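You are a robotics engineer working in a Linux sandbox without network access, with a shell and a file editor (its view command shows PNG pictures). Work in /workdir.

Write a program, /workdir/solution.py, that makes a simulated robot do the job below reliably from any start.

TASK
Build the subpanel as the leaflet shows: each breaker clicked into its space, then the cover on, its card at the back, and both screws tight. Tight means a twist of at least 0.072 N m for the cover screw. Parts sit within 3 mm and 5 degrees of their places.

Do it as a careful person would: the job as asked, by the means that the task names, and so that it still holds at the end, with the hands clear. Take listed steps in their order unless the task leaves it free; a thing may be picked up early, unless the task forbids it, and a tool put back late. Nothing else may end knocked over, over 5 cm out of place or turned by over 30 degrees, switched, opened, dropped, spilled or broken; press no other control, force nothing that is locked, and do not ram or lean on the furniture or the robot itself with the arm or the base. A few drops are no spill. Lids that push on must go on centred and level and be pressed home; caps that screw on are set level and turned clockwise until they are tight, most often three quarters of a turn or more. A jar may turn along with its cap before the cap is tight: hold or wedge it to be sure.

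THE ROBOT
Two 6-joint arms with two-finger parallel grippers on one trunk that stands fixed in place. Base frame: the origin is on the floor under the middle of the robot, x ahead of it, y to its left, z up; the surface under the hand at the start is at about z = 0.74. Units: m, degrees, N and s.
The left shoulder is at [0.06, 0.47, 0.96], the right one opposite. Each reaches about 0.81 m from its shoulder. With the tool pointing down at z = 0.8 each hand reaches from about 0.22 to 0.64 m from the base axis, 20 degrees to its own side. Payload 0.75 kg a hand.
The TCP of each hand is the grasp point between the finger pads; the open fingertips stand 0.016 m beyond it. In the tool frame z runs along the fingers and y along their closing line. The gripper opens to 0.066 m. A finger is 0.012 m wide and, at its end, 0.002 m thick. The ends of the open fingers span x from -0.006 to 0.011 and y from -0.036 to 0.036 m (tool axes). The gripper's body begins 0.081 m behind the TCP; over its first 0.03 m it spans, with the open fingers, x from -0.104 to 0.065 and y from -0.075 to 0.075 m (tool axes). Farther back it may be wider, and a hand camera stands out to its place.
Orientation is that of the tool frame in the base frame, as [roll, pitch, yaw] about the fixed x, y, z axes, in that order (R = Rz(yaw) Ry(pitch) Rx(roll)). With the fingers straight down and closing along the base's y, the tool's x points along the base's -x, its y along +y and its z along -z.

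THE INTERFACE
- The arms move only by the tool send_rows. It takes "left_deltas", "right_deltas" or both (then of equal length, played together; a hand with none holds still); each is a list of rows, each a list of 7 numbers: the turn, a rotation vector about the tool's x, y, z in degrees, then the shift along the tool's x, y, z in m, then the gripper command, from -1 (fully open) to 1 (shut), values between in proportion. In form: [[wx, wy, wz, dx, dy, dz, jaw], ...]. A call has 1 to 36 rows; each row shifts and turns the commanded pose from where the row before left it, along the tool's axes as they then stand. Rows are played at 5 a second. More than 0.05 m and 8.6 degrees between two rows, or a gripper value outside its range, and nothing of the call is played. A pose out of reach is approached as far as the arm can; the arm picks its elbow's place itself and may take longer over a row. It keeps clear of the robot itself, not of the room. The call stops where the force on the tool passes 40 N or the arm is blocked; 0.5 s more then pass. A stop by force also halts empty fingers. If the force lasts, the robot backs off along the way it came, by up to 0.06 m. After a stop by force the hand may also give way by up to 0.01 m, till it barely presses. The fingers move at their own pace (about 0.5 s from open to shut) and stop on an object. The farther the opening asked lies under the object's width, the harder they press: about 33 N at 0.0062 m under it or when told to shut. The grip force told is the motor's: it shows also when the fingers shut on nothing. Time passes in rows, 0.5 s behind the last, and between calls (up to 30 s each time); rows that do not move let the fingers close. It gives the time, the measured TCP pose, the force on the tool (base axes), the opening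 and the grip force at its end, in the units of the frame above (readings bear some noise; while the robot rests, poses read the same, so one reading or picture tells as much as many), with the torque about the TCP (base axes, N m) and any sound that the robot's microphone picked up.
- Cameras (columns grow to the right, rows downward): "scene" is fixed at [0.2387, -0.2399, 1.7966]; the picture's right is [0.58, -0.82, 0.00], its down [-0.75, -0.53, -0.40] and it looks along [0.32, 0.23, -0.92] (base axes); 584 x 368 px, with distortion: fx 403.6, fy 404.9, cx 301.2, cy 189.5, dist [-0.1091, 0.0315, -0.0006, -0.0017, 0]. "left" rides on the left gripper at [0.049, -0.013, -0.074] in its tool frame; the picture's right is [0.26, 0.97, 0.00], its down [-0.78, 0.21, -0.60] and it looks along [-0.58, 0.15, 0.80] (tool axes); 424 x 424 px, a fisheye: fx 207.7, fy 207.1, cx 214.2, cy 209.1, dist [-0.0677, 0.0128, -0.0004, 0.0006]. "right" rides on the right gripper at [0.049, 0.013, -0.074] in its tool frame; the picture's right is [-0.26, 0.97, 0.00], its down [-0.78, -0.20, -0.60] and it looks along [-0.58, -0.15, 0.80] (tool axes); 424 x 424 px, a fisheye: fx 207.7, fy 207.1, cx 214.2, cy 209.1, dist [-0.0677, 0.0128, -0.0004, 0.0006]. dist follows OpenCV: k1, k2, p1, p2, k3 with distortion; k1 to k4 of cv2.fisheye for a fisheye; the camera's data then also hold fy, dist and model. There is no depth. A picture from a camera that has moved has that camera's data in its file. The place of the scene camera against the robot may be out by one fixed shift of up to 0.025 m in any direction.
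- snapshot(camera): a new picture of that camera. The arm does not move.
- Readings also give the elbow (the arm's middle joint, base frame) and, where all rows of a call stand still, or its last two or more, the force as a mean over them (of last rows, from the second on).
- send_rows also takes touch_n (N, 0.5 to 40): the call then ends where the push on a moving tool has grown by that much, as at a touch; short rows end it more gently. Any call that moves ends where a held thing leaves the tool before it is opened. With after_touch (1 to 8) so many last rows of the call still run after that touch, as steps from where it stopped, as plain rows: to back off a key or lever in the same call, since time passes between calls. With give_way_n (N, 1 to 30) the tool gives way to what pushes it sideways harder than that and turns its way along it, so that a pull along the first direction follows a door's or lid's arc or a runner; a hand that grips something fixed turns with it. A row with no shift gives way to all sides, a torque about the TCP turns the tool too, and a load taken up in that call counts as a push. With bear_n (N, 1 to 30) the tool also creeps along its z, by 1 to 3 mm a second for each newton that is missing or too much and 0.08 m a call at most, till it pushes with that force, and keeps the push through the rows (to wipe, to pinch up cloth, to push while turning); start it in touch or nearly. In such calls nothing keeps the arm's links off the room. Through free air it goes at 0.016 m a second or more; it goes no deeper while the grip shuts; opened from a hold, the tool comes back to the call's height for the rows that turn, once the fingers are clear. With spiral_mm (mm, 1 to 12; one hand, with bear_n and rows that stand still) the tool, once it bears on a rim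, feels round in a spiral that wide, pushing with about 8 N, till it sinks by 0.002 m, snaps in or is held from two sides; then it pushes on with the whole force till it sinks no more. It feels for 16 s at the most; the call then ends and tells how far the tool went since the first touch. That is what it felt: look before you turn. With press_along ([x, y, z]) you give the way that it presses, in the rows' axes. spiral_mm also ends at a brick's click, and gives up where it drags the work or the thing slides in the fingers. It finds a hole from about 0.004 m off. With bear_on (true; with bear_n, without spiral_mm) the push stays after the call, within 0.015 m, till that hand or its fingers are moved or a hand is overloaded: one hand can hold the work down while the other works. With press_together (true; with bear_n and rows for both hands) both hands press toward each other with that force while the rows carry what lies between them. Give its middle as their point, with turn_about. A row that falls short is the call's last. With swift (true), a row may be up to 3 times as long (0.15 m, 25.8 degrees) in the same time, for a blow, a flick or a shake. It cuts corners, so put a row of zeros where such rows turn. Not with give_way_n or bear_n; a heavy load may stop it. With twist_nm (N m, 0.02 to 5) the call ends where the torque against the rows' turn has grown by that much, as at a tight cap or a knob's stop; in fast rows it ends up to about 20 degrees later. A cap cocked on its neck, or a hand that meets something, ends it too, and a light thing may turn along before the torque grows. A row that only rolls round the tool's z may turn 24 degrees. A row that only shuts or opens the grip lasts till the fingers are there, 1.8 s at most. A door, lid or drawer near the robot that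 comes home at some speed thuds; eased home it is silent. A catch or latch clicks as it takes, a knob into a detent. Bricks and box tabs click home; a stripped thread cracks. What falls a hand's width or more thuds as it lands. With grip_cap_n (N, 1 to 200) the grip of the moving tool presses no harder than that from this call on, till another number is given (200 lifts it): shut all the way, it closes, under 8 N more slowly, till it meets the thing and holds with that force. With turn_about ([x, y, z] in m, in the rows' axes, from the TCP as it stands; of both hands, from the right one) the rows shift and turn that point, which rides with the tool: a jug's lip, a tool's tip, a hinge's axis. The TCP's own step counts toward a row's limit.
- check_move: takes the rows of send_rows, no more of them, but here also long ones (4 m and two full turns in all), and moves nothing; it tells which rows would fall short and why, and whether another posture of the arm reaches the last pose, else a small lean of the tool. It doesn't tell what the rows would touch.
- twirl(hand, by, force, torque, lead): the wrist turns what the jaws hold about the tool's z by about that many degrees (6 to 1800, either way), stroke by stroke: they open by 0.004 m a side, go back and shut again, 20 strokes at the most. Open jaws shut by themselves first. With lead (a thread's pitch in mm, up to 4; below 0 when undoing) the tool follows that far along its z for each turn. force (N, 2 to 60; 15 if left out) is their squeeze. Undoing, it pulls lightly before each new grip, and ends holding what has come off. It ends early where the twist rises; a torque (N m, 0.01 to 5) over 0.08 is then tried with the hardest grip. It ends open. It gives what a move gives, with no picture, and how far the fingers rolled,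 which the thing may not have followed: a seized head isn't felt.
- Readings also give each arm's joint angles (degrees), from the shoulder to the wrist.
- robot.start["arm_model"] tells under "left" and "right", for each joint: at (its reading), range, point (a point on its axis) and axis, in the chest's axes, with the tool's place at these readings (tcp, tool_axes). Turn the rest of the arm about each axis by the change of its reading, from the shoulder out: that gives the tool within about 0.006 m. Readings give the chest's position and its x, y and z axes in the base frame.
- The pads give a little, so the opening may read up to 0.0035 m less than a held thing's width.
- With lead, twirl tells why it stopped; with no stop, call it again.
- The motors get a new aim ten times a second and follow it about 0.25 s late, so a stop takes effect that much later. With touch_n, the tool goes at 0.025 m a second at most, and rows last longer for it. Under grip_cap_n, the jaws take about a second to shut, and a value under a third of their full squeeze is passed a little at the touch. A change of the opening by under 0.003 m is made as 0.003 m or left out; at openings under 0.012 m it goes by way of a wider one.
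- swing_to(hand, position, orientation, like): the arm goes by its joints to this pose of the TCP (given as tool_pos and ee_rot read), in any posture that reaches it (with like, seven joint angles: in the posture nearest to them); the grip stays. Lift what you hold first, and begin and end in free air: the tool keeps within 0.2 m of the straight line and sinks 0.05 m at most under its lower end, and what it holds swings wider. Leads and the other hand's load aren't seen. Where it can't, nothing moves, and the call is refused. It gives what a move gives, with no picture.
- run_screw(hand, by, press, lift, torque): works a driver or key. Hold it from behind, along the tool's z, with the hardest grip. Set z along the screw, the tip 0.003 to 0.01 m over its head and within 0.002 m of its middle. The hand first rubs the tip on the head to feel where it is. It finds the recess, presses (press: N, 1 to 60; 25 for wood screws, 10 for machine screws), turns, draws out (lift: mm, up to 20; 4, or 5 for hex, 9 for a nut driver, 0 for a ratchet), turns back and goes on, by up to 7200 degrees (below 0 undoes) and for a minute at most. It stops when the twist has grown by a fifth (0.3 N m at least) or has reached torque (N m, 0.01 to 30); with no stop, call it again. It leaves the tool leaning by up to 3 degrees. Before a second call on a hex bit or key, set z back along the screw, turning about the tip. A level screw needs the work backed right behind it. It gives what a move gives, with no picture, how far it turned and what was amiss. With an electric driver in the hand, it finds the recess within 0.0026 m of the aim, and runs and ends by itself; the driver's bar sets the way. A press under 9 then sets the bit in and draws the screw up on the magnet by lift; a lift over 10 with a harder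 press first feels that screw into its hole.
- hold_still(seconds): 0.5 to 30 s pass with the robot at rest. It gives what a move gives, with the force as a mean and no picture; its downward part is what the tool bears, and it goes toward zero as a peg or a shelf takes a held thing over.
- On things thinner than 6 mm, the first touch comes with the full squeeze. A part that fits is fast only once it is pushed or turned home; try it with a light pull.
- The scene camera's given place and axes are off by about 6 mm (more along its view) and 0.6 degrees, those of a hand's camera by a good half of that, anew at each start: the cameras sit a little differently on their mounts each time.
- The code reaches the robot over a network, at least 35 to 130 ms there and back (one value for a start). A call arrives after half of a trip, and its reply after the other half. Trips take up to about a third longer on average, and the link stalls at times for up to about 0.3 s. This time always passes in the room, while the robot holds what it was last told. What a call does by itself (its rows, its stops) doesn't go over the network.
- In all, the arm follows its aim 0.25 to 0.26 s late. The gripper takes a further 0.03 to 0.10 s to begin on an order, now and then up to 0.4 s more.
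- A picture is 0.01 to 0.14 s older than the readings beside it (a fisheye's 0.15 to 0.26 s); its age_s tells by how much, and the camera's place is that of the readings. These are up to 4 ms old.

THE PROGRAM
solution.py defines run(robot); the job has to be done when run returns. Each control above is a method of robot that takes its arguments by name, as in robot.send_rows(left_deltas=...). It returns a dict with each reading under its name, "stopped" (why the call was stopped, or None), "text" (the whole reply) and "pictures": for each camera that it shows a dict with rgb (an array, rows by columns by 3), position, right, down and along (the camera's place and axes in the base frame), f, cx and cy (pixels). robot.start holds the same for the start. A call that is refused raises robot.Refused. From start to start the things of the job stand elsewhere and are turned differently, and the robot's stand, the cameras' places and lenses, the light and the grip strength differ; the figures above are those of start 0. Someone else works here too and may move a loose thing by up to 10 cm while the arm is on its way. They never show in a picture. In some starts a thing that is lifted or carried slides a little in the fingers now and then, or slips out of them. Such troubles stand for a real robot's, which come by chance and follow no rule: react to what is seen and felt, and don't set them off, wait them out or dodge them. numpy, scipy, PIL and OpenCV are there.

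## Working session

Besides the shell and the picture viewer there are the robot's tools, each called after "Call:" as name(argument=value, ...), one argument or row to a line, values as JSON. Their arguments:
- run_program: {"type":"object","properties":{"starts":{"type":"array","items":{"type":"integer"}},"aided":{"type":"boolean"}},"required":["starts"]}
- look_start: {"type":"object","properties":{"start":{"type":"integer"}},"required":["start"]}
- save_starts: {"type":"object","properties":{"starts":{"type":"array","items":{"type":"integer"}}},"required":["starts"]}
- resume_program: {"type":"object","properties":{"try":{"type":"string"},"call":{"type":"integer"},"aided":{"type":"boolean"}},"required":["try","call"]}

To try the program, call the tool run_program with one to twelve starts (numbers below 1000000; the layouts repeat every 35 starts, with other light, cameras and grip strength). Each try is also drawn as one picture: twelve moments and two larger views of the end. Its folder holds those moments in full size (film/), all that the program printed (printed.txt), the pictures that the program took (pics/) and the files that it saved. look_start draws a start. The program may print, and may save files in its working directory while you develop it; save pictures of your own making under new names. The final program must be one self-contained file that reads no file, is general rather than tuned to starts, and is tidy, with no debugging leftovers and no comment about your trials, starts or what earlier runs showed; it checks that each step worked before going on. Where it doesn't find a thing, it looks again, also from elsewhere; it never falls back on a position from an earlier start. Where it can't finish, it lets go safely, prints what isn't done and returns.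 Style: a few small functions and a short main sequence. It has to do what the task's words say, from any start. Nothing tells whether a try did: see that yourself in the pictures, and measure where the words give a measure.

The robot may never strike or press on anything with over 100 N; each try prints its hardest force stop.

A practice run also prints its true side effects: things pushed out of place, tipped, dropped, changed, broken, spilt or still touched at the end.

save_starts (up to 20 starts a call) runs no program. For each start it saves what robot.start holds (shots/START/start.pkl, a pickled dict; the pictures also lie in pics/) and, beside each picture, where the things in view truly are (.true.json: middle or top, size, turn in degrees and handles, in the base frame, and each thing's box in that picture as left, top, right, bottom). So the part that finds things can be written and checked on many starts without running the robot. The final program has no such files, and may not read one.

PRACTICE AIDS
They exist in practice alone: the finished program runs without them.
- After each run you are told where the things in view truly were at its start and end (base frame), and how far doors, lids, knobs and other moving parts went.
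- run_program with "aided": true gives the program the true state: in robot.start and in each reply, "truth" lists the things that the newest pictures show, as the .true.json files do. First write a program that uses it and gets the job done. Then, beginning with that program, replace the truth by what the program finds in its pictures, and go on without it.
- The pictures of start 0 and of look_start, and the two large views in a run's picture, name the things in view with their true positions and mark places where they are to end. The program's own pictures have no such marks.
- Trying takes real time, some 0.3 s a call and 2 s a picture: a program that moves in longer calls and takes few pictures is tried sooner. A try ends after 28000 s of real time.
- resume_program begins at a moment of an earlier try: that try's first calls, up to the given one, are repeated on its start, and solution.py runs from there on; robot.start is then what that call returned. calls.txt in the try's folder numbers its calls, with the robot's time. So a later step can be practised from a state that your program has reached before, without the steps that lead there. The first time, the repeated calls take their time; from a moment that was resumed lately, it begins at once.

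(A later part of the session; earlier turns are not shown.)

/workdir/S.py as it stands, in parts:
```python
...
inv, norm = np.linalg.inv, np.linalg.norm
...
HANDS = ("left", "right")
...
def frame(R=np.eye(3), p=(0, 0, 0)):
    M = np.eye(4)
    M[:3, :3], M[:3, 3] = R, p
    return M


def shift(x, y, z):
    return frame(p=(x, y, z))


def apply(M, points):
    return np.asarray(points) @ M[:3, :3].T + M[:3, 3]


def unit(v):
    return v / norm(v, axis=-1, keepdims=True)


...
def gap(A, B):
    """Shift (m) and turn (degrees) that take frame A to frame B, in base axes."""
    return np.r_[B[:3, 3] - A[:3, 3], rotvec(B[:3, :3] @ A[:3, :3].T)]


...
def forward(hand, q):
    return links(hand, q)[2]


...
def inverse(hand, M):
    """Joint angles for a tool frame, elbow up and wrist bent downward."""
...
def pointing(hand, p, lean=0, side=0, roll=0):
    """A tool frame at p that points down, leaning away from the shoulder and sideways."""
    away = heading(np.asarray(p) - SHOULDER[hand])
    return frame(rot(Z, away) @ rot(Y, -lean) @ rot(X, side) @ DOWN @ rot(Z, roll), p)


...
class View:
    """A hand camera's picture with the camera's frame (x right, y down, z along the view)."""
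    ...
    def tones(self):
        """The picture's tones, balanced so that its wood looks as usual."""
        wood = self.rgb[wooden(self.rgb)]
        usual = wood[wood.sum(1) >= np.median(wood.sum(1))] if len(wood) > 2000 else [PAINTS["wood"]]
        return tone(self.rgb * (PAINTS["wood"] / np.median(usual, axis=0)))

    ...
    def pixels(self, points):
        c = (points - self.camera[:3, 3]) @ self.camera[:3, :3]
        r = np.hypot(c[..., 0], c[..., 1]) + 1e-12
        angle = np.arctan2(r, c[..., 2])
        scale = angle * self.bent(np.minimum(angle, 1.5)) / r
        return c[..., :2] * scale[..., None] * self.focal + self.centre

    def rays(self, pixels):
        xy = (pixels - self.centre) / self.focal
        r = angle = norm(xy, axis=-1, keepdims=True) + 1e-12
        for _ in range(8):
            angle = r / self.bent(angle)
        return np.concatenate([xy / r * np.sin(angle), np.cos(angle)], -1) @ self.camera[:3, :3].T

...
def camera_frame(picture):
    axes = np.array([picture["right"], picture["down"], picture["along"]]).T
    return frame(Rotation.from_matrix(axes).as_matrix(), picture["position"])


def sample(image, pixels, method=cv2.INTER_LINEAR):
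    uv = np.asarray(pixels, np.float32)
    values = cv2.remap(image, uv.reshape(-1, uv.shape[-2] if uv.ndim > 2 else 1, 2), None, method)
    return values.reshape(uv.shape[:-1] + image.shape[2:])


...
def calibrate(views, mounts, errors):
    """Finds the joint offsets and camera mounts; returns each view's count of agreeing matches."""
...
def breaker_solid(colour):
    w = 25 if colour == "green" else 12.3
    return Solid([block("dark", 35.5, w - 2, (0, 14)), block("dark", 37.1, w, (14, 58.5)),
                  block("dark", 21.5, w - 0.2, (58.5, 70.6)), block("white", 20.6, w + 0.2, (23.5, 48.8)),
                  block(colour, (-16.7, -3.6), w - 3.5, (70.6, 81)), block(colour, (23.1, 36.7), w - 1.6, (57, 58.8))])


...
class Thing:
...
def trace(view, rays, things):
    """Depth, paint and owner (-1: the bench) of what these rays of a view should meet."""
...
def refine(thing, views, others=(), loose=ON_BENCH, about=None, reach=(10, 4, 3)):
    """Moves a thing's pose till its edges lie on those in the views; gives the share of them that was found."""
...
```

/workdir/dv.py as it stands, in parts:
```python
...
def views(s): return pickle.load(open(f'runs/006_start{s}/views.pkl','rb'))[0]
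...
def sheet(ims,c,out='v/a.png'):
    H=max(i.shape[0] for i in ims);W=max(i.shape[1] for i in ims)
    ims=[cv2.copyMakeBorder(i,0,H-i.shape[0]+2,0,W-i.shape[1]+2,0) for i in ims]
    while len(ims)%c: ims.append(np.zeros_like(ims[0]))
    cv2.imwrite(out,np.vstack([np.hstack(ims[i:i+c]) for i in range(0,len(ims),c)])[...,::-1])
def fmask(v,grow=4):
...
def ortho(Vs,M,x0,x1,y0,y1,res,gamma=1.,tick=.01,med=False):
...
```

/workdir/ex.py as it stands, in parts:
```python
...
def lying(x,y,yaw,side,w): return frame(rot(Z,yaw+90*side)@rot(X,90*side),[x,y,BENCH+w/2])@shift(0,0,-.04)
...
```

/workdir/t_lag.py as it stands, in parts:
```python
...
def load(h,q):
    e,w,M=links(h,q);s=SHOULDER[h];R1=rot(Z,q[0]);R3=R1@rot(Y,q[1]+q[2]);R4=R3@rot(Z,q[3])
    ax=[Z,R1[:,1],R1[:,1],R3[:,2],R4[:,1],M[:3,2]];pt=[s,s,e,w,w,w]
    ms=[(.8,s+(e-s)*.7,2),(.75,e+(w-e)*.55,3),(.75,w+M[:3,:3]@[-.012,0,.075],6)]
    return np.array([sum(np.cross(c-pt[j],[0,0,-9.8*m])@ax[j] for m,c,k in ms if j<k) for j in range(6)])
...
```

Call:
run_program(
  starts=[0,1,2,3,4,5,6,7,8,9,10,11],
  aided=true,
)

```text
start 0: the program ran to its end; ended at 165 s after 81 calls; force stops 0; side effects: none; picture: runs/026_start0/film.png
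truly, at the start (base frame, m): panel cover middle [0.714, 0.253, 0.756], turned -107.0 degrees; double breaker middle [0.686, -0.311, 0.765], turned -64.0 degrees; single breaker middle [0.526, 0.136, 0.752], turned 10.0 degrees; single breaker middle [0.524, -0.308, 0.752], turned -4.0 degrees; single breaker middle [0.415, 0.16, 0.752], turned -102.0 degrees; single breaker middle [0.529, -0.392, 0.782], turned -98.0 degrees; single breaker middle [0.532, 0.278, 0.752], turned -2.0 degrees; single breaker middle [0.549, -0.47, 0.752], turned 169.0 degrees; panel screwdriver middle [0.465, -0.1, 0.755], turned -112.0 degrees; subpanel box middle [0.62, -0.1, 0.777], turned -90.0 degrees
truly, at the end (base frame, m): panel cover middle [0.714, 0.253, 0.756], turned -107.0 degrees; double breaker middle [0.686, -0.311, 0.765], turned -64.0 degrees; single breaker middle [0.526, 0.136, 0.752], turned 10.0 degrees; single breaker middle [0.524, -0.308, 0.752], turned -4.0 degrees; single breaker middle [0.415, 0.16, 0.752], turned -102.0 degrees; single breaker middle [0.529, -0.392, 0.782], turned -98.0 degrees; single breaker middle [0.532, 0.278, 0.752], turned -2.0 degrees; single breaker middle [0.549, -0.47, 0.752], turned 169.0 degrees; cover screw holder middle [0.65, -0.43, 0.749], turned -90.0 degrees

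start 1: the program ran to its end; ended at 167 s after 81 calls; force stops 0; side effects: none; picture: runs/026_start1/film.png
truly, at the start (base frame, m): panel cover middle [0.64, 0.417, 0.756], turned 0.0 degrees; double breaker middle [0.64, -0.21, 0.765], turned 104.0 degrees; single breaker middle [0.507, 0.195, 0.782], turned -70.0 degrees; single breaker middle [0.363, -0.173, 0.752], turned 145.0 degrees; single breaker middle [0.472, 0.241, 0.752], turned 10.0 degrees; single breaker middle [0.512, -0.278, 0.782], turned -89.0 degrees; single breaker middle [0.336, 0.227, 0.752], turned -45.0 degrees; single breaker middle [0.413, -0.386, 0.752], turned 157.0 degrees; panel screwdriver middle [0.403, 0.045, 0.755], turned -83.0 degrees; subpanel box middle [0.57, 0.0, 0.777], turned -90.0 degrees; cover screw holder middle [0.6, -0.33, 0.749], turned -90.0 degrees
truly, at the end (base frame, m): panel cover middle [0.64, 0.417, 0.756], turned 0.0 degrees; double breaker middle [0.64, -0.21, 0.765], turned 104.0 degrees; single breaker middle [0.507, 0.195, 0.782], turned -70.0 degrees; single breaker middle [0.363, -0.173, 0.752], turned 145.0 degrees; single breaker middle [0.472, 0.241, 0.752], turned 10.0 degrees; single breaker middle [0.512, -0.278, 0.782], turned -89.0 degrees; single breaker middle [0.336, 0.227, 0.752], turned -45.0 degrees; single breaker middle [0.413, -0.386, 0.752], turned 157.0 degrees; cover screw middle [0.5, -0.323, 0.743], turned -129.0 degrees; cover screw holder middle [0.6, -0.33, 0.749], turned -90.0 degrees

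start 2: the program ran to its end; ended at 165 s after 81 calls; force stops 0; side effects: none; picture: runs/026_start2/film.png
truly, at the start (base frame, m): panel cover middle [0.721, 0.273, 0.756], turned 86.0 degrees; double breaker middle [0.625, -0.319, 0.765], turned -59.0 degrees; single breaker middle [0.419, 0.079, 0.752], turned 177.0 degrees; single breaker middle [0.505, -0.304, 0.782], turned -60.0 degrees; single breaker middle [0.449, 0.179, 0.752], turned -95.0 degrees; single breaker middle [0.404, -0.274, 0.782], turned -64.0 degrees; single breaker middle [0.403, 0.308, 0.752], turned 115.0 degrees; single breaker middle [0.515, -0.456, 0.752], turned -91.0 degrees; panel screwdriver middle [0.403, -0.123, 0.755], turned -91.0 degrees; subpanel box middle [0.57, -0.1, 0.777], turned -90.0 degrees; cover screw holder middle [0.6, -0.43, 0.749], turned -90.0 degrees; leaflet middle [0.824, -0.161, 0.873], turned -100.0 degrees
truly, at the end (base frame, m): panel cover middle [0.721, 0.273, 0.756], turned 86.0 degrees; double breaker middle [0.625, -0.319, 0.765], turned -59.0 degrees; single breaker middle [0.419, 0.079, 0.752], turned 177.0 degrees; single breaker middle [0.505, -0.304, 0.782], turned -60.0 degrees; single breaker middle [0.449, 0.179, 0.752], turned -95.0 degrees; single breaker middle [0.404, -0.274, 0.782], turned -64.0 degrees; single breaker middle [0.403, 0.308, 0.752], turned 115.0 degrees; single breaker middle [0.515, -0.456, 0.752], turned -91.0 degrees; cover screw holder middle [0.6, -0.43, 0.749], turned -90.0 degrees

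start 3: the program ran to its end; ended at 166 s after 81 calls; force stops 0; side effects: none; picture: runs/026_start3/film.png
truly, at the start (base frame, m): panel cover middle [0.741, 0.255, 0.756], turned -93.0 degrees; double breaker middle [0.613, -0.279, 0.765], turned -103.0 degrees; single breaker middle [0.351, 0.072, 0.752], turned 170.0 degrees; single breaker middle [0.318, -0.172, 0.752], turned 159.0 degrees; single breaker middle [0.577, 0.188, 0.752], turned 107.0 degrees; single breaker middle [0.449, -0.383, 0.752], turned -173.0 degrees; single breaker middle [0.4, 0.312, 0.752], turned 80.0 degrees; single breaker middle [0.437, -0.539, 0.752], turned -62.0 degrees; panel screwdriver middle [0.417, -0.093, 0.755], turned -91.0 degrees; subpanel box middle [0.57, -0.1, 0.777], turned -90.0 degrees
truly, at the end (base frame, m): panel cover middle [0.741, 0.255, 0.756], turned -93.0 degrees; double breaker middle [0.613, -0.279, 0.765], turned -103.0 degrees; single breaker middle [0.351, 0.072, 0.752], turned 170.0 degrees; single breaker middle [0.318, -0.172, 0.752], turned 159.0 degrees; single breaker middle [0.577, 0.188, 0.752], turned 107.0 degrees; single breaker middle [0.449, -0.383, 0.752], turned -173.0 degrees; single breaker middle [0.4, 0.312, 0.752], turned 80.0 degrees; single breaker middle [0.437, -0.539, 0.752], turned -62.0 degrees; cover screw holder middle [0.66, -0.457, 0.749], turned -102.0 degrees

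start 4: the program ran to its end; ended at 159 s after 81 calls; force stops 0; side effects: none; picture: runs/026_start4/film.png
truly, at the start (base frame, m): panel cover middle [0.635, 0.265, 0.756], turned -90.0 degrees; double breaker middle [0.674, -0.262, 0.765], turned -18.0 degrees; single breaker middle [0.295, 0.106, 0.752], turned 69.0 degrees; single breaker middle [0.422, -0.227, 0.752], turned 67.0 degrees; single breaker middle [0.478, 0.252, 0.752], turned -140.0 degrees; single breaker middle [0.494, -0.338, 0.752], turned 177.0 degrees; single breaker middle [0.356, 0.305, 0.752], turned -93.0 degrees; single breaker middle [0.436, -0.473, 0.752], turned 33.0 degrees; panel screwdriver middle [0.386, -0.062, 0.755], turned -120.0 degrees; subpanel box middle [0.57, -0.05, 0.777], turned -90.0 degrees; cover screw holder middle [0.6, -0.38, 0.749], turned -90.0 degrees
truly, at the end (base frame, m): panel cover middle [0.635, 0.265, 0.756], turned -90.0 degrees; double breaker middle [0.674, -0.262, 0.765], turned -18.0 degrees; single breaker middle [0.295, 0.106, 0.752], turned 69.0 degrees; single breaker middle [0.422, -0.227, 0.752], turned 67.0 degrees; single breaker middle [0.478, 0.252, 0.752], turned -140.0 degrees; single breaker middle [0.494, -0.338, 0.752], turned 177.0 degrees; single breaker middle [0.356, 0.305, 0.752], turned -93.0 degrees; single breaker middle [0.436, -0.473, 0.752], turned 33.0 degrees; cover screw holder middle [0.6, -0.38, 0.749], turned -90.0 degrees

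start 5: the program ran to its end; ended at 162 s after 81 calls; force stops 0; side effects: none; picture: runs/026_start5/film.png
truly, at the start (base frame, m): panel cover middle [0.702, 0.285, 0.756], turned -89.0 degrees; double breaker middle [0.648, -0.27, 0.765], turned -49.0 degrees; single breaker middle [0.343, 0.03, 0.752], turned -104.0 degrees; single breaker middle [0.549, -0.226, 0.752], turned -85.0 degrees; single breaker middle [0.533, 0.19, 0.752], turned -68.0 degrees; single breaker middle [0.327, -0.242, 0.752], turned -122.0 degrees; single breaker middle [0.341, 0.327, 0.752], turned -124.0 degrees; single breaker middle [0.394, -0.374, 0.752], turned -22.0 degrees; cover screw middle [0.478, -0.481, 0.743], turned -78.0 degrees; panel screwdriver middle [0.438, -0.062, 0.755], turned -83.0 degrees; subpanel box middle [0.57, -0.05, 0.777], turned -90.0 degrees
truly, at the end (base frame, m): panel cover middle [0.702, 0.285, 0.756], turned -89.0 degrees; double breaker middle [0.648, -0.27, 0.765], turned -49.0 degrees; single breaker middle [0.343, 0.03, 0.752], turned -104.0 degrees; single breaker middle [0.549, -0.226, 0.752], turned -85.0 degrees; single breaker middle [0.533, 0.19, 0.752], turned -68.0 degrees; single breaker middle [0.327, -0.242, 0.752], turned -122.0 degrees; single breaker middle [0.341, 0.327, 0.752], turned -124.0 degrees; single breaker middle [0.394, -0.374, 0.752], turned -22.0 degrees; cover screw holder middle [0.6, -0.38, 0.749], turned -90.0 degrees

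start 6: the program ran to its end; ended at 162 s after 81 calls; force stops 0; side effects: none; picture: runs/026_start6/film.png
truly, at the start (base frame, m): panel cover middle [0.689, 0.294, 0.756], turned -102.0 degrees; double breaker middle [0.642, -0.28, 0.765], turned 80.0 degrees; single breaker middle [0.373, 0.123, 0.752], turned 110.0 degrees; single breaker middle [0.52, -0.253, 0.752], turned 103.0 degrees; single breaker middle [0.478, 0.249, 0.752], turned -9.0 degrees; single breaker middle [0.327, -0.194, 0.752], turned 89.0 degrees; single breaker middle [0.34, 0.293, 0.752], turned -40.0 degrees; single breaker middle [0.314, -0.357, 0.752], turned 168.0 degrees; cover screw middle [0.513, -0.333, 0.743], turned 21.0 degrees; panel screwdriver middle [0.43, -0.07, 0.755], turned -97.0 degrees; subpanel box middle [0.57, -0.05, 0.777], turned -90.0 degrees
truly, at the end (base frame, m): panel cover middle [0.689, 0.294, 0.756], turned -102.0 degrees; double breaker middle [0.642, -0.28, 0.765], turned 80.0 degrees; single breaker middle [0.373, 0.123, 0.752], turned 110.0 degrees; single breaker middle [0.52, -0.253, 0.752], turned 103.0 degrees; single breaker middle [0.478, 0.249, 0.752], turned -9.0 degrees; single breaker middle [0.327, -0.194, 0.752], turned 89.0 degrees; single breaker middle [0.34, 0.293, 0.752], turned -40.0 degrees; single breaker middle [0.314, -0.357, 0.752], turned 168.0 degrees; cover screw holder middle [0.6, -0.38, 0.749], turned -90.0 degrees

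start 7: the program ran to its end; ended at 162 s after 81 calls; force stops 0; side effects: none; picture: runs/026_start7/film.png
truly, at the start (base frame, m): panel cover middle [0.72, 0.295, 0.756], turned -103.0 degrees; double breaker middle [0.659, -0.274, 0.765], turned 166.0 degrees; single breaker middle [0.52, 0.16, 0.752], turned 140.0 degrees; single breaker middle [0.553, -0.229, 0.752], turned 9.0 degrees; single breaker middle [0.348, 0.125, 0.752], turned 51.0 degrees; single breaker middle [0.354, -0.255, 0.752], turned 128.0 degrees; single breaker middle [0.506, 0.295, 0.752], turned 124.0 degrees; single breaker middle [0.488, -0.384, 0.752], turned -94.0 degrees; cover screw middle [0.471, -0.311, 0.743], turned -93.0 degrees; panel screwdriver middle [0.479, -0.048, 0.755], turned -104.0 degrees; subpanel box middle [0.62, -0.05, 0.777], turned -90.0 degrees
truly, at the end (base frame, m): panel cover middle [0.72, 0.295, 0.756], turned -103.0 degrees; double breaker middle [0.659, -0.274, 0.765], turned 166.0 degrees; single breaker middle [0.52, 0.16, 0.752], turned 140.0 degrees; single breaker middle [0.553, -0.229, 0.752], turned 9.0 degrees; single breaker middle [0.348, 0.125, 0.752], turned 51.0 degrees; single breaker middle [0.354, -0.255, 0.752], turned 128.0 degrees; single breaker middle [0.506, 0.295, 0.752], turned 124.0 degrees; single breaker middle [0.488, -0.384, 0.752], turned -94.0 degrees

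start 8: the program ran to its end; ended at 160 s after 81 calls; force stops 0; side effects: none; picture: runs/026_start8/film.png
truly, at the start (base frame, m): panel cover middle [0.7, 0.253, 0.756], turned 71.0 degrees; double breaker middle [0.595, -0.357, 0.765], turned -44.0 degrees; single breaker middle [0.349, -0.031, 0.752], turned -85.0 degrees; single breaker middle [0.302, -0.222, 0.752], turned -32.0 degrees; single breaker middle [0.437, 0.117, 0.782], turned -91.0 degrees; single breaker middle [0.352, -0.362, 0.752], turned -80.0 degrees; single breaker middle [0.329, 0.179, 0.752], turned 27.0 degrees; single breaker middle [0.47, -0.511, 0.782], turned -74.0 degrees; cover screw middle [0.454, -0.438, 0.743], turned 98.0 degrees; panel screwdriver middle [0.452, -0.116, 0.755], turned -90.0 degrees; subpanel box middle [0.57, -0.15, 0.777], turned -90.0 degrees
truly, at the end (base frame, m): panel cover middle [0.7, 0.253, 0.756], turned 71.0 degrees; double breaker middle [0.595, -0.357, 0.765], turned -44.0 degrees; single breaker middle [0.349, -0.031, 0.752], turned -85.0 degrees; single breaker middle [0.302, -0.222, 0.752], turned -32.0 degrees; single breaker middle [0.437, 0.117, 0.782], turned -91.0 degrees; single breaker middle [0.352, -0.362, 0.752], turned -80.0 degrees; single breaker middle [0.329, 0.179, 0.752], turned 27.0 degrees; single breaker middle [0.47, -0.511, 0.782], turned -74.0 degrees; cover screw holder middle [0.6, -0.48, 0.749], turned -90.0 degrees

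start 9: the program ran to its end; ended at 161 s after 81 calls; force stops 0; side effects: none; picture: runs/026_start9/film.png
truly, at the start (base frame, m): panel cover middle [0.72, 0.277, 0.756], turned 103.0 degrees; double breaker middle [0.613, -0.316, 0.765], turned 175.0 degrees; single breaker middle [0.465, 0.123, 0.752], turned 179.0 degrees; single breaker middle [0.307, -0.146, 0.752], turned 20.0 degrees; single breaker middle [0.552, 0.222, 0.782], turned -81.0 degrees; single breaker middle [0.317, -0.344, 0.752], turned 9.0 degrees; single breaker middle [0.357, 0.271, 0.752], turned 122.0 degrees; single breaker middle [0.364, -0.507, 0.752], turned -15.0 degrees; cover screw middle [0.503, -0.297, 0.743], turned -96.0 degrees; panel screwdriver middle [0.403, -0.065, 0.755], turned -94.0 degrees; subpanel box middle [0.57, -0.1, 0.777], turned -90.0 degrees
truly, at the end (base frame, m): panel cover middle [0.72, 0.277, 0.756], turned 103.0 degrees; double breaker middle [0.613, -0.316, 0.765], turned 175.0 degrees; single breaker middle [0.465, 0.123, 0.752], turned 179.0 degrees; single breaker middle [0.307, -0.146, 0.752], turned 20.0 degrees; single breaker middle [0.552, 0.222, 0.782], turned -81.0 degrees; single breaker middle [0.317, -0.344, 0.752], turned 9.0 degrees; single breaker middle [0.357, 0.271, 0.752], turned 122.0 degrees; single breaker middle [0.364, -0.507, 0.752], turned -15.0 degrees; cover screw middle [0.503, -0.297, 0.743], turned -96.0 degrees; cover screw holder middle [0.6, -0.43, 0.749], turned -90.0 degrees

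start 10: the program ran to its end; ended at 166 s after 81 calls; force stops 0; side effects: none; picture: runs/026_start10/film.png
truly, at the start (base frame, m): panel cover middle [0.653, 0.235, 0.756], turned -93.0 degrees; double breaker middle [0.657, -0.304, 0.765], turned -128.0 degrees; single breaker middle [0.495, 0.086, 0.752], turned 102.0 degrees; single breaker middle [0.535, -0.326, 0.752], turned 114.0 degrees; single breaker middle [0.385, 0.149, 0.752], turned 20.0 degrees; single breaker middle [0.389, -0.309, 0.752], turned 24.0 degrees; single breaker middle [0.462, 0.334, 0.752], turned 73.0 degrees; single breaker middle [0.397, -0.52, 0.752], turned -75.0 degrees; cover screw middle [0.476, -0.471, 0.743], turned -149.0 degrees; cover screw middle [0.568, -0.511, 0.743], turned -7.0 degrees; panel screwdriver middle [0.398, -0.133, 0.755], turned -106.0 degrees; subpanel box middle [0.57, -0.1, 0.777], turned -90.0 degrees
truly, at the end (base frame, m): panel cover middle [0.653, 0.235, 0.756], turned -93.0 degrees; double breaker middle [0.657, -0.304, 0.765], turned -128.0 degrees; single breaker middle [0.495, 0.086, 0.752], turned 102.0 degrees; single breaker middle [0.535, -0.326, 0.752], turned 114.0 degrees; single breaker middle [0.385, 0.149, 0.752], turned 20.0 degrees; single breaker middle [0.389, -0.309, 0.752], turned 24.0 degrees; single breaker middle [0.462, 0.334, 0.752], turned 73.0 degrees; single breaker middle [0.397, -0.52, 0.752], turned -75.0 degrees; cover screw middle [0.476, -0.471, 0.743], turned -149.0 degrees; cover screw middle [0.568, -0.511, 0.743], turned -7.0 degrees; cover screw holder middle [0.6, -0.43, 0.749], turned -90.0 degrees

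start 11: the program ran to its end; ended at 159 s after 81 calls; force stops 0; side effects: none; picture: runs/026_start11/film.png
truly, at the start (base frame, m): panel cover middle [0.659, 0.299, 0.756], turned -78.0 degrees; double breaker middle [0.554, -0.278, 0.765], turned -175.0 degrees; single breaker middle [0.326, 0.089, 0.752], turned -173.0 degrees; single breaker middle [0.363, -0.261, 0.752], turned 156.0 degrees; single breaker middle [0.487, 0.171, 0.782], turned -106.0 degrees; single breaker middle [0.478, -0.317, 0.782], turned 2.0 degrees; single breaker middle [0.384, 0.289, 0.752], turned -174.0 degrees; single breaker middle [0.513, -0.459, 0.752], turned 174.0 degrees; panel screwdriver middle [0.448, -0.045, 0.755], turned -93.0 degrees; subpanel box middle [0.57, -0.05, 0.777], turned -90.0 degrees
truly, at the end (base frame, m): panel cover middle [0.659, 0.299, 0.756], turned -78.0 degrees; double breaker middle [0.554, -0.278, 0.765], turned -175.0 degrees; single breaker middle [0.326, 0.089, 0.752], turned -173.0 degrees; single breaker middle [0.363, -0.261, 0.752], turned 156.0 degrees; single breaker middle [0.487, 0.171, 0.782], turned -106.0 degrees; single breaker middle [0.478, -0.317, 0.782], turned 2.0 degrees; single breaker middle [0.384, 0.289, 0.752], turned -174.0 degrees; single breaker middle [0.513, -0.459, 0.752], turned 174.0 degrees; cover screw holder middle [0.6, -0.38, 0.749], turned -90.0 degrees
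```

```bash
cd /workdir
cat > sd.py <<'E'
"""survey data: calibrated views with truth"""
from dv import *
import glob,sys,time,os
def mean_frame(F): return frame(Rotation.from_matrix([f[:3,:3] for f in F]).mean().as_matrix(),np.mean([f[:3,3] for f in F],0))
def make(s):
    D,T,sc=pickle.load(open(sorted(glob.glob(f'runs/*_start{s}/survey.pkl'))[-1],'rb'))
    ms={h:[inv(r)@camera_frame(p) for hh,p,r,o in D if hh==h] for h in HANDS};m={h:mean_frame(ms[h]) for h in HANDS}
    V=[View(p,h,inverse(h,camera_frame(p)@inv(m[h])),o) for h,p,r,o in D];err={h:np.zeros(12) for h in HANDS}
    t=time.time();sup=calibrate(V,m,err)
    print(s,round(time.time()-t),sup.min(),sup.mean().round(),(np.std([gap(m['right'],f) for f in ms['right']],0)*[1e3,1e3,1e3,1,1,1]).round(2),*[(err[h]*np.r_[[1]*6,[1e3]*3,[1]*3]).round(1) for h in HANDS],flush=True)
    pickle.dump((V,m,err,T),open(f'v/sv{s}.pkl','wb'))
def data(s): return pickle.load(open(f'v/sv{s}.pkl','rb'))
if __name__=='__main__':
    for s in sys.argv[1:]: make(int(s))
E
export OMP_NUM_THREADS=1; (python3 sd.py 0 2 4 6 8 10 & python3 sd.py 1 3 5 7 9 11; wait)
python3 - <<'E'
from sd import *
for s in range(3):
    V,m,err,T=data(s);V0,m0,e0=pickle.load(open(f'runs/006_start{s}/views.pkl','rb'))
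    for h,sg in (('left',1),('right',-1)):
        print(s,h,*[(gap(forward(h,inverse(h,M)+e0[h][:6]),forward(h,inverse(h,M)+err[h][:6]))*[1e3,1e3,1e3,1,1,1]).round(1) for M in [pointing(h,[.35,sg*.1,.8]),pointing(h,[.55,sg*.3,.76],40,0,90)]])
E
```

```text
1 11 189 381.0 [0.34 0.38 0.19 0.05 0.06 0.04] [ 1.9 -0.  -0.  -6.1 -0.1 -0.4 -1.7  4.   0.5 -0.1 -0.2 -0.1] [ 0.5 -0.   0.3 -2.2  0.1  1.8  0.4 -0.5  2.6  0.2 -0.2  0. ]
0 12 264 460.0 [0.44 0.49 0.28 0.05 0.04 0.03] [ 0.2  0.1 -0.1  1.2  1.   0.8  0.5 -0.4 -0.  -0.2  0.1  0. ] [ 0.3 -0.1  0.   1.3 -1.4 -2.3 -1.5 -0.4  1.  -0.  -0.3 -0. ]
3 11 169 395.0 [0.23 0.26 0.16 0.05 0.03 0.04] [-0.8  0.5 -0.6  3.   1.4  2.2  4.6 -2.9 -3.4 -0.1 -0.2  0.1] [ 0.8  0.1 -0.4 -1.5  0.1 -3.9 -4.7  4.5  1.2 -0.1 -0.3 -0.2]
2 10 79 349.0 [0.25 0.34 0.21 0.04 0.03 0.03] [ 1.1 -0.1  0.7 -0.2  3.5  2.  -4.8  0.4  6.7  0.  -0.1  0. ] [ 0.1 -0.  -0.   2.7 -0.8 -2.2 -3.3 -2.1  2.5 -0.  -0.3 -0. ]
4 11 223 381.0 [0.31 0.43 0.26 0.05 0.05 0.04] [ 1.  -0.2  0.2 -2.3 -0.4  2.  -2.1  0.9  0.2 -0.3  0.2  0. ] [ 1.   0.1  0.1 -2.5 -2.1 -3.  -3.7  1.4 -1.3 -0.   0.3 -0.1]
5 12 239 441.0 [0.27 0.36 0.15 0.02 0.04 0.03] [ 0.4 -0.3  0.3 -3.1 -1.7 -2.8 -4.2  2.9  4.1 -0.1 -0.3 -0.1] [-0.6  0.1  0.  -0.3  1.9 -1.7 -2.4 -0.9 -1.7 -0.1 -0.2 -0. ]
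6 11 202 358.0 [0.35 0.34 0.23 0.05 0.05 0.03] [ 1.1  0.  -0.1 -2.9 -1.8 -0.1  2.5 -0.6 -1.6  0.4 -0.5 -0. ] [-0.5 -0.1  0.3  1.5 -2.6 -3.3  2.2 -0.5 -3.5 -0.5 -0.5 -0. ]
7 11 265 457.0 [0.22 0.33 0.21 0.07 0.06 0.03] [ 0.4 -0.   0.2 -1.1  1.7  0.6 -1.7  1.8  0.4 -0.2  0.  -0. ] [-0.5 -0.1  0.6  1.4  1.2 -4.5 -1.4  3.3  4.4 -0.2  0.2 -0.1]
8 9 73 385.0 [0.33 0.22 0.2  0.05 0.05 0.03] [ 0.4 -0.2  0.5 -3.4 -2.3  1.8  1.7 -0.2 -1.4 -0.4 -0.1  0. ] [-0.7 -0.5  0.9  0.2  0.1  2.8  4.1  1.2 -5.9  0.4 -0.2  0. ]
9 9 161 391.0 [0.35 0.38 0.23 0.1  0.1  0.06] [ 0.9 -0.   0.3 -2.1  0.4 -1.1  0.5  1.3 -6.6 -0.  -0.2 -0. ] [ 0.1 -0.   0.3  0.5 -0.5  0.9 -3.4  3.3 -1.   0.1 -0.4 -0. ]
10 9 89 397.0 [0.4  0.34 0.2  0.02 0.03 0.03] [ 0.4  0.  -0.  -1.5 -0.4 -1.6  3.3  3.1 -1.7 -0.  -0.1 -0.1] [-1.6 -0.4  0.6  4.5 -0.1  2.4 -2.7  1.5  0.9 -0.2  0.1  0. ]
11 9 182 314.0 [0.34 0.34 0.21 0.05 0.05 0.04] [-0.8  0.  -0.1  1.6  0.1 -2.1 -8.1 -1.7  4.7 -0.4 -0.2  0. ] [ 0.7 -0.1  0.4 -2.7  0.1  1.9  0.3 -0.8  3.3 -0.2  0.   0. ]
0 left [ 0.2 -0.1 -0.3  0.1  0.  -0. ] [ 1.  -0.3  0.  -0.  -0.2 -0. ]
0 right [-0.1 -0.1  0.   0.   0.  -0. ] [-0.2 -0.2 -0.   0.   0.  -0.1]
1 left [-0.4 -0.5  0.7  0.  -0.1  0. ] [-0.2 -1.2  0.7 -0.1 -0.  -0.1]
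1 right [ 0.1  0.1 -0.3  0.   0.  -0. ] [ 0.2 -0.  -0.3  0.   0.  -0. ]
2 left [-0.2 -0.1 -0.3 -0.  -0.   0. ] [-0.5 -0.1 -0.5  0.   0.1  0. ]
2 right [-0.1  0.3  0.2  0.1  0.  -0.1] [-0.1 -0.   0.1  0.   0.  -0.1]
```

```bash
cd /workdir && python3 - <<'E'
from sd import *
ims=[]
for s in (0,3,6,10):
    V,m,err,T=data(s)
    ims.append(ortho(V,frame(rot(Z,-90),[0,0,BENCH+.003]),-.55,.62,.22,.88,.0015,tick=0))
    print(s,[(t['name'][-6:],t['centre'],t['yaw'],t['tilt']) for t in T if 'cover screw' in t['name'] or 'leaf' in t['name']], {t['name'] for t in T})
sheet(ims,2)
E
```

```text
0 [('holder', [0.65, -0.43, 0.749], -90.0, 0), (' screw', [0.743, -0.447, 0.743], -167.0, 82), (' screw', [0.61, -0.345, 0.743], 0.0, 82), ('eaflet', [0.873, -0.149, 0.873], -88.0, 0)] {'subpanel box', 'electrical tape roll', 'double breaker', 'single breaker', 'cable staple box', 'cover screw', 'leaflet', 'panel screwdriver', 'panel cover', 'cover screw holder'}
3 [('holder', [0.66, -0.457, 0.749], -102.0, 0), (' screw', [0.584, -0.418, 0.743], -43.0, 82), ('eaflet', [0.805, -0.138, 0.873], -84.0, 0), (' screw', [0.664, -0.437, 0.76], -102.0, 0)] {'subpanel box', 'electrical tape roll', 'double breaker', 'single breaker', 'cable staple box', 'cover screw', 'leaflet', 'panel screwdriver', 'panel cover', 'cover screw holder'}
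6 [(' screw', [0.513, -0.333, 0.743], 21.0, 82), ('holder', [0.6, -0.38, 0.749], -90.0, 0), ('eaflet', [0.843, -0.136, 0.873], -93.0, 0), (' screw', [0.681, -0.4, 0.743], 92.0, 82)] {'subpanel box', 'electrical tape roll', 'double breaker', 'single breaker', 'cable staple box', 'cover screw', 'leaflet', 'panel screwdriver', 'panel cover', 'cover screw holder'}
10 [(' screw', [0.476, -0.471, 0.743], -149.0, 82), (' screw', [0.568, -0.511, 0.743], -7.0, 82), ('holder', [0.6, -0.43, 0.749], -90.0, 0), ('eaflet', [0.855, -0.155, 0.873], -94.0, 0)] {'subpanel box', 'electrical tape roll', 'double breaker', 'single breaker', 'cable staple box', 'cover screw', 'leaflet', 'panel screwdriver', 'panel cover', 'cover screw holder'}
```

View /workdir/v/a.png

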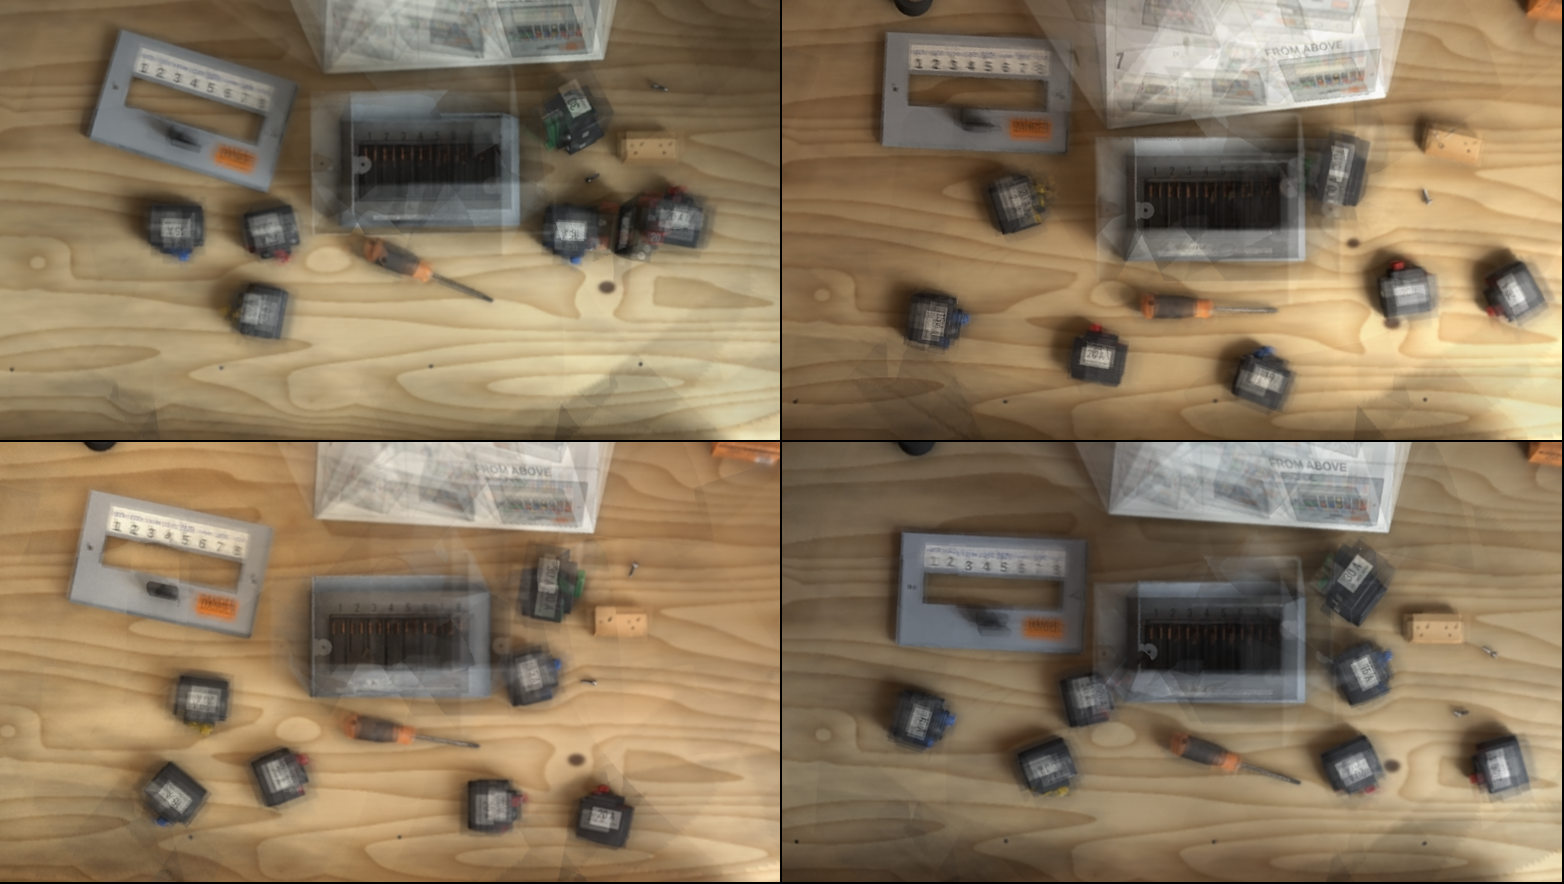

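```bash
cd /workdir && cat > gt.py <<'E'
"""ground-truth Things for the survey data"""
from sd import *
def from_truth(t):
    c=np.array(t['centre']);n=t['name'];up=frame(rot(Z,t['yaw']+90),[c[0],c[1],.74])
    if 'breaker' in n:
        col='green' if 'double' in n else 'red'
        return Thing(col,breaker_solid(col),lying(c[0],c[1],t['yaw']+180,-1,t['size'][0]) if t['tilt']>45 else up)
    if n=='panel cover': return Thing('cover',COVER,up)
    if n=='subpanel box': return Thing('box',BOX,up)
    if 'driver' in n: return Thing('driver',DRIVER,frame(rot(Z,t['yaw']+180)@rot(Y,90),c))
    if 'holder' in n: return Thing('holder',HOLDER,up)
    if n=='cover screw':
        if t['tilt']<30: return Thing('screw',SCREW,shift(c[0],c[1],c[2]-.011))
        return Thing('screw',SCREW,frame(rot(Z,t['yaw'])@rot(Y,82),[c[0],c[1],.743])@shift(0,0,-.011))
def gt(s): return pickle.load(open(f'v/gt{s}.pkl','rb'))
if __name__=='__main__':
  for s in map(int,sys.argv[1:]):
    V,m,err,T=data(s);U={}
    for t in T: U[t['name'],tuple(np.round(t['centre'],2))]=t
    th=[]
    for t in map(from_truth,U.values()):
        if t and all(norm(t.middle-o.middle)>.005 for o in th): th.append(t)
    out=[]
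    for t in th:
        W=sorted(V,key=lambda v:norm(v.camera[:3,3]-t.middle))[:10]
        if t.name=='red':
            P=apply(t.pose,[[-.01,0,.076]]);c=np.median([sample(v.tones,v.pixels(P))[0] for v in W if sample(fmask(v).astype(np.uint8),v.pixels(P))[0]],0)
            t.name=min(('red','blue','yellow'),key=lambda k:norm((TONES[PAINT[k]]-c)[1:]*[1,2]));t.solid=breaker_solid(t.name)
        p=t.middle;P0=t.pose
        if t.name!='screw': f=refine(t,W,th,reach=(4,3));out.append(f'{t.name} {f:.2f} {(t.middle-p)[0]*1e3:.0f},{(t.middle-p)[1]*1e3:.0f},{gap(P0,t.pose)[5]:.0f}')
    print(s,sum(t.name=='screw' for t in th),*sorted(out),sep='|');pickle.dump(th,open(f'v/gt{s}.pkl','wb'))
E
export OMP_NUM_THREADS=1; time (python3 gt.py 0 2 4 6 8 10 & python3 gt.py 1 3 5 7 9 11; wait)
```

```text
0|2|blue 0.66 -1,5,2|blue 0.67 5,7,1|blue 0.72 5,6,1|blue 0.78 -1,7,1|box 0.75 2,6,1|cover 0.83 -1,8,0|driver 0.58 1,4,0|green 0.76 4,7,2|holder 0.32 7,7,0|red 0.69 5,6,-0|red 0.76 1,6,2
2|2|blue 0.63 -8,5,1|blue 0.74 -0,7,1|box 0.72 -4,9,1|cover 0.79 -10,12,1|driver 0.56 -3,4,1|green 0.65 1,9,2|holder 0.16 0,9,0|red 0.65 -0,6,1|red 0.68 3,8,1|red 0.78 -7,6,1|yellow 0.63 -11,6,1
4|2|blue 0.66 6,0,1|blue 0.80 2,-1,1|blue 0.82 5,1,1|box 0.82 4,0,0|cover 0.87 2,1,0|driver 0.63 1,-3,-0|green 0.77 6,1,1|holder 0.21 6,3,-1|red 0.70 7,-1,1|red 0.80 3,-1,1|yellow 0.81 2,-1,1
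6|2|blue 0.58 8,1,0|blue 0.76 8,3,0|blue 0.79 8,0,1|box 0.77 8,1,0|cover 0.84 7,1,0|driver 0.59 7,-2,-1|green 0.74 8,2,1|holder 0.25 7,2,-0|red 0.75 7,1,1|yellow 0.71 9,2,1|yellow 0.78 8,0,1
8|2|blue 0.72 -0,-4,0|blue 0.82 4,-5,0|box 0.77 -0,-7,-1|cover 0.86 4,-9,-1|driver 0.58 -0,-8,-2|green 0.76 -3,-6,-0|holder 0.36 -2,-4,-0|red 0.58 -3,-4,-0|red 0.63 -4,-5,0|red 0.81 2,-5,0|yellow 0.69 3,-6,-1
10|2|blue 0.77 1,1,1|blue 0.78 -1,2,0|blue 0.82 1,1,1|box 0.80 0,1,-0|cover 0.85 1,0,0|driver 0.58 -1,-1,-1|green 0.77 -1,1,0|holder 0.31 -1,2,-0|red 0.69 -1,1,0|red 0.76 0,2,0|yellow 0.82 3,1,1
1|2|blue 0.81 -0,-3,0|blue 0.82 0,-5,1|box 0.83 -0,-5,-0|cover 0.87 -1,-4,-0|driver 0.62 0,-7,-1|green 0.79 -1,-3,1|holder 0.33 0,-1,-0|red 0.65 1,-4,1|red 0.70 -0,-4,-1|red 0.79 -2,-3,1|yellow 0.80 1,-5,2
3|2|blue 0.74 -1,1,1|blue 0.78 -1,3,0|box 0.74 -0,1,0|cover 0.86 -2,4,0|driver 0.57 -1,-1,-0|green 0.75 1,1,1|holder 0.38 2,5,-0|red 0.64 2,1,1|red 0.68 0,1,1|red 0.78 -1,2,0|yellow 0.78 -2,4,1
5|2|blue 0.71 -3,-7,2|blue 0.72 4,-6,-0|box 0.74 -1,-7,-1|cover 0.82 4,-9,-1|driver 0.53 -1,-7,-1|green 0.72 -3,-8,1|holder 0.41 -4,-6,-2|red 0.69 -4,-4,-0|red 0.71 -0,-5,0|red 0.73 -5,-5,0|yellow 0.72 3,-8,0
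7|2|blue 0.81 -6,1,1|blue 0.82 -7,-0,0|box 0.79 -7,-0,0|cover 0.87 -6,-0,-0|driver 0.65 -7,-1,-1|green 0.79 -8,0,1|holder 0.39 -7,2,-1|red 0.78 -7,-1,1|red 0.82 -7,0,1|red 0.83 -7,1,1|yellow 0.82 -6,0,0
9|2|blue 0.73 -3,1,1|blue 0.82 1,1,1|box 0.79 -1,2,0|cover 0.82 -2,3,1|driver 0.64 -1,-1,-0|green 0.80 -0,3,0|holder 0.31 1,4,-0|red 0.73 2,2,1|red 0.80 1,2,0|red 0.83 -2,1,1|yellow 0.66 -2,1,1
11|2|blue 0.73 -1,-1,-0|blue 0.78 -3,-2,1|box 0.79 -2,-3,-0|cover 0.79 -1,-2,-0|driver 0.58 -2,-5,-1|green 0.75 -3,-3,1|holder 0.31 -2,-2,-1|red 0.68 -2,-3,-0|red 0.75 -2,-0,1|red 0.81 -3,-3,-0|yellow 0.64 -0,-1,-0
real	0m10.247s
user	0m19.667s
sys	0m0.203s
```

```bash
cd /workdir && python3 - <<'E'
s=open('gt.py').read()
a=s.index("        if t.name=='red':");b=s.index("        p=t.middle;P0")
s=s[:a]+s[b:]
s=s.replace("        if t.name!='screw': f=refine","""        if t.name=='red':
            refine(t,W,th,reach=(6,3));c=[]
            for v in W:
                P=apply(t.pose,np.random.uniform([-.016,-.008,.072],[-.004,.008,.081],(60,3)));r=unit(P-v.camera[:3,3]);d,p,o=trace(v,r,[t]+[x for x in th if x is not t])
                c.append(sample(v.tones,v.pixels(P))[(p==PAINT['red'])&(o==0)])
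            c=np.median(np.vstack(c),0);t.name=min(('red','blue','yellow'),key=lambda k:norm((TONES[PAINT[k]]-c)[1:]*[1,2]));t.solid=breaker_solid(t.name)
        p=t.middle
        if t.name!='screw': f=refine""").replace("        p=t.middle;P0=t.pose\n","        P0=t.pose\n").replace("f'{t.name} {f:.2f} {(t.middle-p)[0]*1e3:.0f},{(t.middle-p)[1]*1e3:.0f},{gap(P0,t.pose)[5]:.0f}'","f'{t.name} {f:.2f}'")
open('gt.py','w').write(s)
E
export OMP_NUM_THREADS=1; (python3 gt.py 0 2 4 6 8 10 & python3 gt.py 1 3 5 7 9 11; wait) | cut -c1-150
cat > t1.py <<'E'
from gt import *
D={k:[] for k in PAINTS}
uv=np.stack(np.meshgrid(np.arange(0,424,2.),np.arange(0,424,2.)),-1)
for s in range(12):
    V,m,err,T=data(s);th=[t for t in gt(s) if t.name!='screw']
    for v in V[::2]:
        d,p,o=trace(v,v.rays(uv.reshape(-1,2)),th);p=p.reshape(212,212).astype(np.uint8);d=d.reshape(212,212)
        hit=v.camera[:3,3]+v.rays(uv)*d[...,None]
        pure=(cv2.erode(p,np.ones((3,3)))==cv2.dilate(p,np.ones((3,3))))|np.isin(p,[PAINT[k] for k in('red','blue','yellow','green')])&(cv2.erode(p,np.ones((2,2)))==cv2.dilate(p,np.ones((2,2))))
        t=v.tones[::2,::2]
        for k,n in PAINT.items():
            x=t[pure&(p==n)&(d<.45)&((hit[...,0]<.69)|(n>0))]
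            D[k].append(x[::30] if k=='wood' else x)
im=np.full((600,1500,3),255,np.uint8)
for k in D:
    x=np.vstack(D[k]);D[k]=x
    if len(x)<10: continue
    print(k,len(x),'model',TONES[PAINT[k]].round(2),'med',np.median(x,0).round(2),'5%',np.percentile(x,5,0).round(2),'95%',np.percentile(x,95,0).round(2))
pickle.dump(D,open('v/paints.pkl','wb'))
C={'wood':(200,170,90),'dark':(0,0,0),'white':(0,220,220),'steel':(120,120,200),'orange':(255,120,0),'red':(255,0,0),'blue':(0,0,255),'yellow':(220,220,0),'green':(0,200,0),'pine':(255,0,255)}
for k,c in C.items():
    x=D[k][np.random.permutation(len(D[k]))[:1500]]
    for a in x:
        cv2.circle(im,(int(375+a[1]*110),int(300-a[2]*220)),1,c,-1);cv2.circle(im,(int(1100+a[1]*110),int(300-(a[0]-4.5)*220)),1,c,-1)
cv2.imwrite('v/a.png',im[...,::-1])
E
python3 t1.py
```

```text
1|2|blue 0.81|blue 0.82|box 0.83|cover 0.87|driver 0.62|green 0.79|holder 0.33|red 0.65|red 0.70|red 0.79|yellow 0.79
3|2|blue 0.74|blue 0.78|box 0.74|cover 0.86|driver 0.57|green 0.75|holder 0.38|red 0.64|red 0.68|red 0.78|yellow 0.77
5|2|blue 0.70|blue 0.73|box 0.74|cover 0.82|driver 0.53|green 0.72|holder 0.41|red 0.69|red 0.71|red 0.73|yellow 0.72
7|2|blue 0.81|blue 0.83|box 0.79|cover 0.87|driver 0.65|green 0.79|holder 0.39|red 0.81|red 0.82|red 0.83|yellow 0.82
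9|2|blue 0.73|blue 0.82|box 0.79|cover 0.82|driver 0.64|green 0.80|holder 0.31|red 0.73|red 0.80|red 0.83|yellow 0.66
11|2|blue 0.73|blue 0.78|box 0.79|cover 0.79|driver 0.58|green 0.75|holder 0.31|red 0.68|red 0.75|red 0.81|yellow 0.64
0|2|blue 0.73|blue 0.78|box 0.75|cover 0.83|driver 0.58|green 0.76|holder 0.32|red 0.70|red 0.76|red 0.79|yellow 0.77
2|2|blue 0.75|blue 0.82|box 0.72|cover 0.79|driver 0.56|green 0.65|holder 0.16|red 0.65|red 0.67|red 0.79|yellow 0.76
4|2|blue 0.80|blue 0.82|box 0.82|cover 0.87|driver 0.63|green 0.77|holder 0.21|red 0.70|red 0.77|red 0.80|yellow 0.81
6|2|blue 0.78|blue 0.79|box 0.77|cover 0.84|driver 0.59|green 0.74|holder 0.25|red 0.71|red 0.78|red 0.79|yellow 0.79
8|2|blue 0.72|blue 0.83|box 0.77|cover 0.86|driver 0.58|green 0.76|holder 0.36|red 0.58|red 0.63|red 0.82|yellow 0.70
10|2|blue 0.78|blue 0.82|box 0.81|cover 0.85|driver 0.58|green 0.77|holder 0.31|red 0.69|red 0.76|red 0.81|yellow 0.82
wood 37404 model [5.14 0.96 0.17] med [5.07 0.99 0.17] 5% [4.59 0.83 0.13] 95% [5.27 1.26 0.2 ]
dark 66251 model [4.33 0.19 0.04] med [4.32 0.17 0.04] 5% [ 3.65  0.   -0.03] 95% [4.82 0.53 0.08]
white 16063 model [5.36 0.31 0.09] med [5.39 0.28 0.09] 5% [4.84 0.07 0.03] 95% [5.62 0.45 0.12]
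steel 107384 model [5.09 0.1  0.06] med [5.11 0.07 0.06] 5% [ 3.92 -0.15 -0.  ] 95% [5.43 0.36 0.1 ]
floor 32297 model [4.42 0.36 0.07] med [4.49 0.25 0.07] 5% [3.73 0.05 0.01] 95% [4.95 0.44 0.11]
black 43350 model [3.78 0.27 0.  ] med [3.85 0.26 0.03] 5% [ 3.17  0.07 -0.06] 95% [4.3  0.44 0.09]
orange 2940 model [4.94 2.03 0.06] med [4.78 2.09 0.09] 5% [ 4.17  1.42 -0.04] 95% [5.24 3.06 0.36]
red 1726 model [ 4.65  1.89 -0.74] med [ 4.51  1.71 -0.59] 5% [ 3.64  0.64 -0.86] 95% [ 5.31  2.31 -0.09]
blue 827 model [ 4.75 -1.4  -0.02] med [ 4.69 -1.13 -0.05] 5% [ 3.76 -1.74 -0.12] 95% [5.23 0.15 0.04]
yellow 778 model [4.8  2.36 0.68] med [4.9  2.08 0.6 ] 5% [3.91 0.66 0.16] 95% [5.37 2.98 0.96]
green 535 model [ 4.52 -0.18  1.02] med [ 4.51 -0.05  0.88] 5% [ 3.77 -0.27  0.4 ] 95% [4.91 0.45 1.12]
pine 8429 model [5.1  1.3  0.19] med [5.08 1.18 0.17] 5% [4.81 1.06 0.14] 95% [5.22 1.39 0.19]
```

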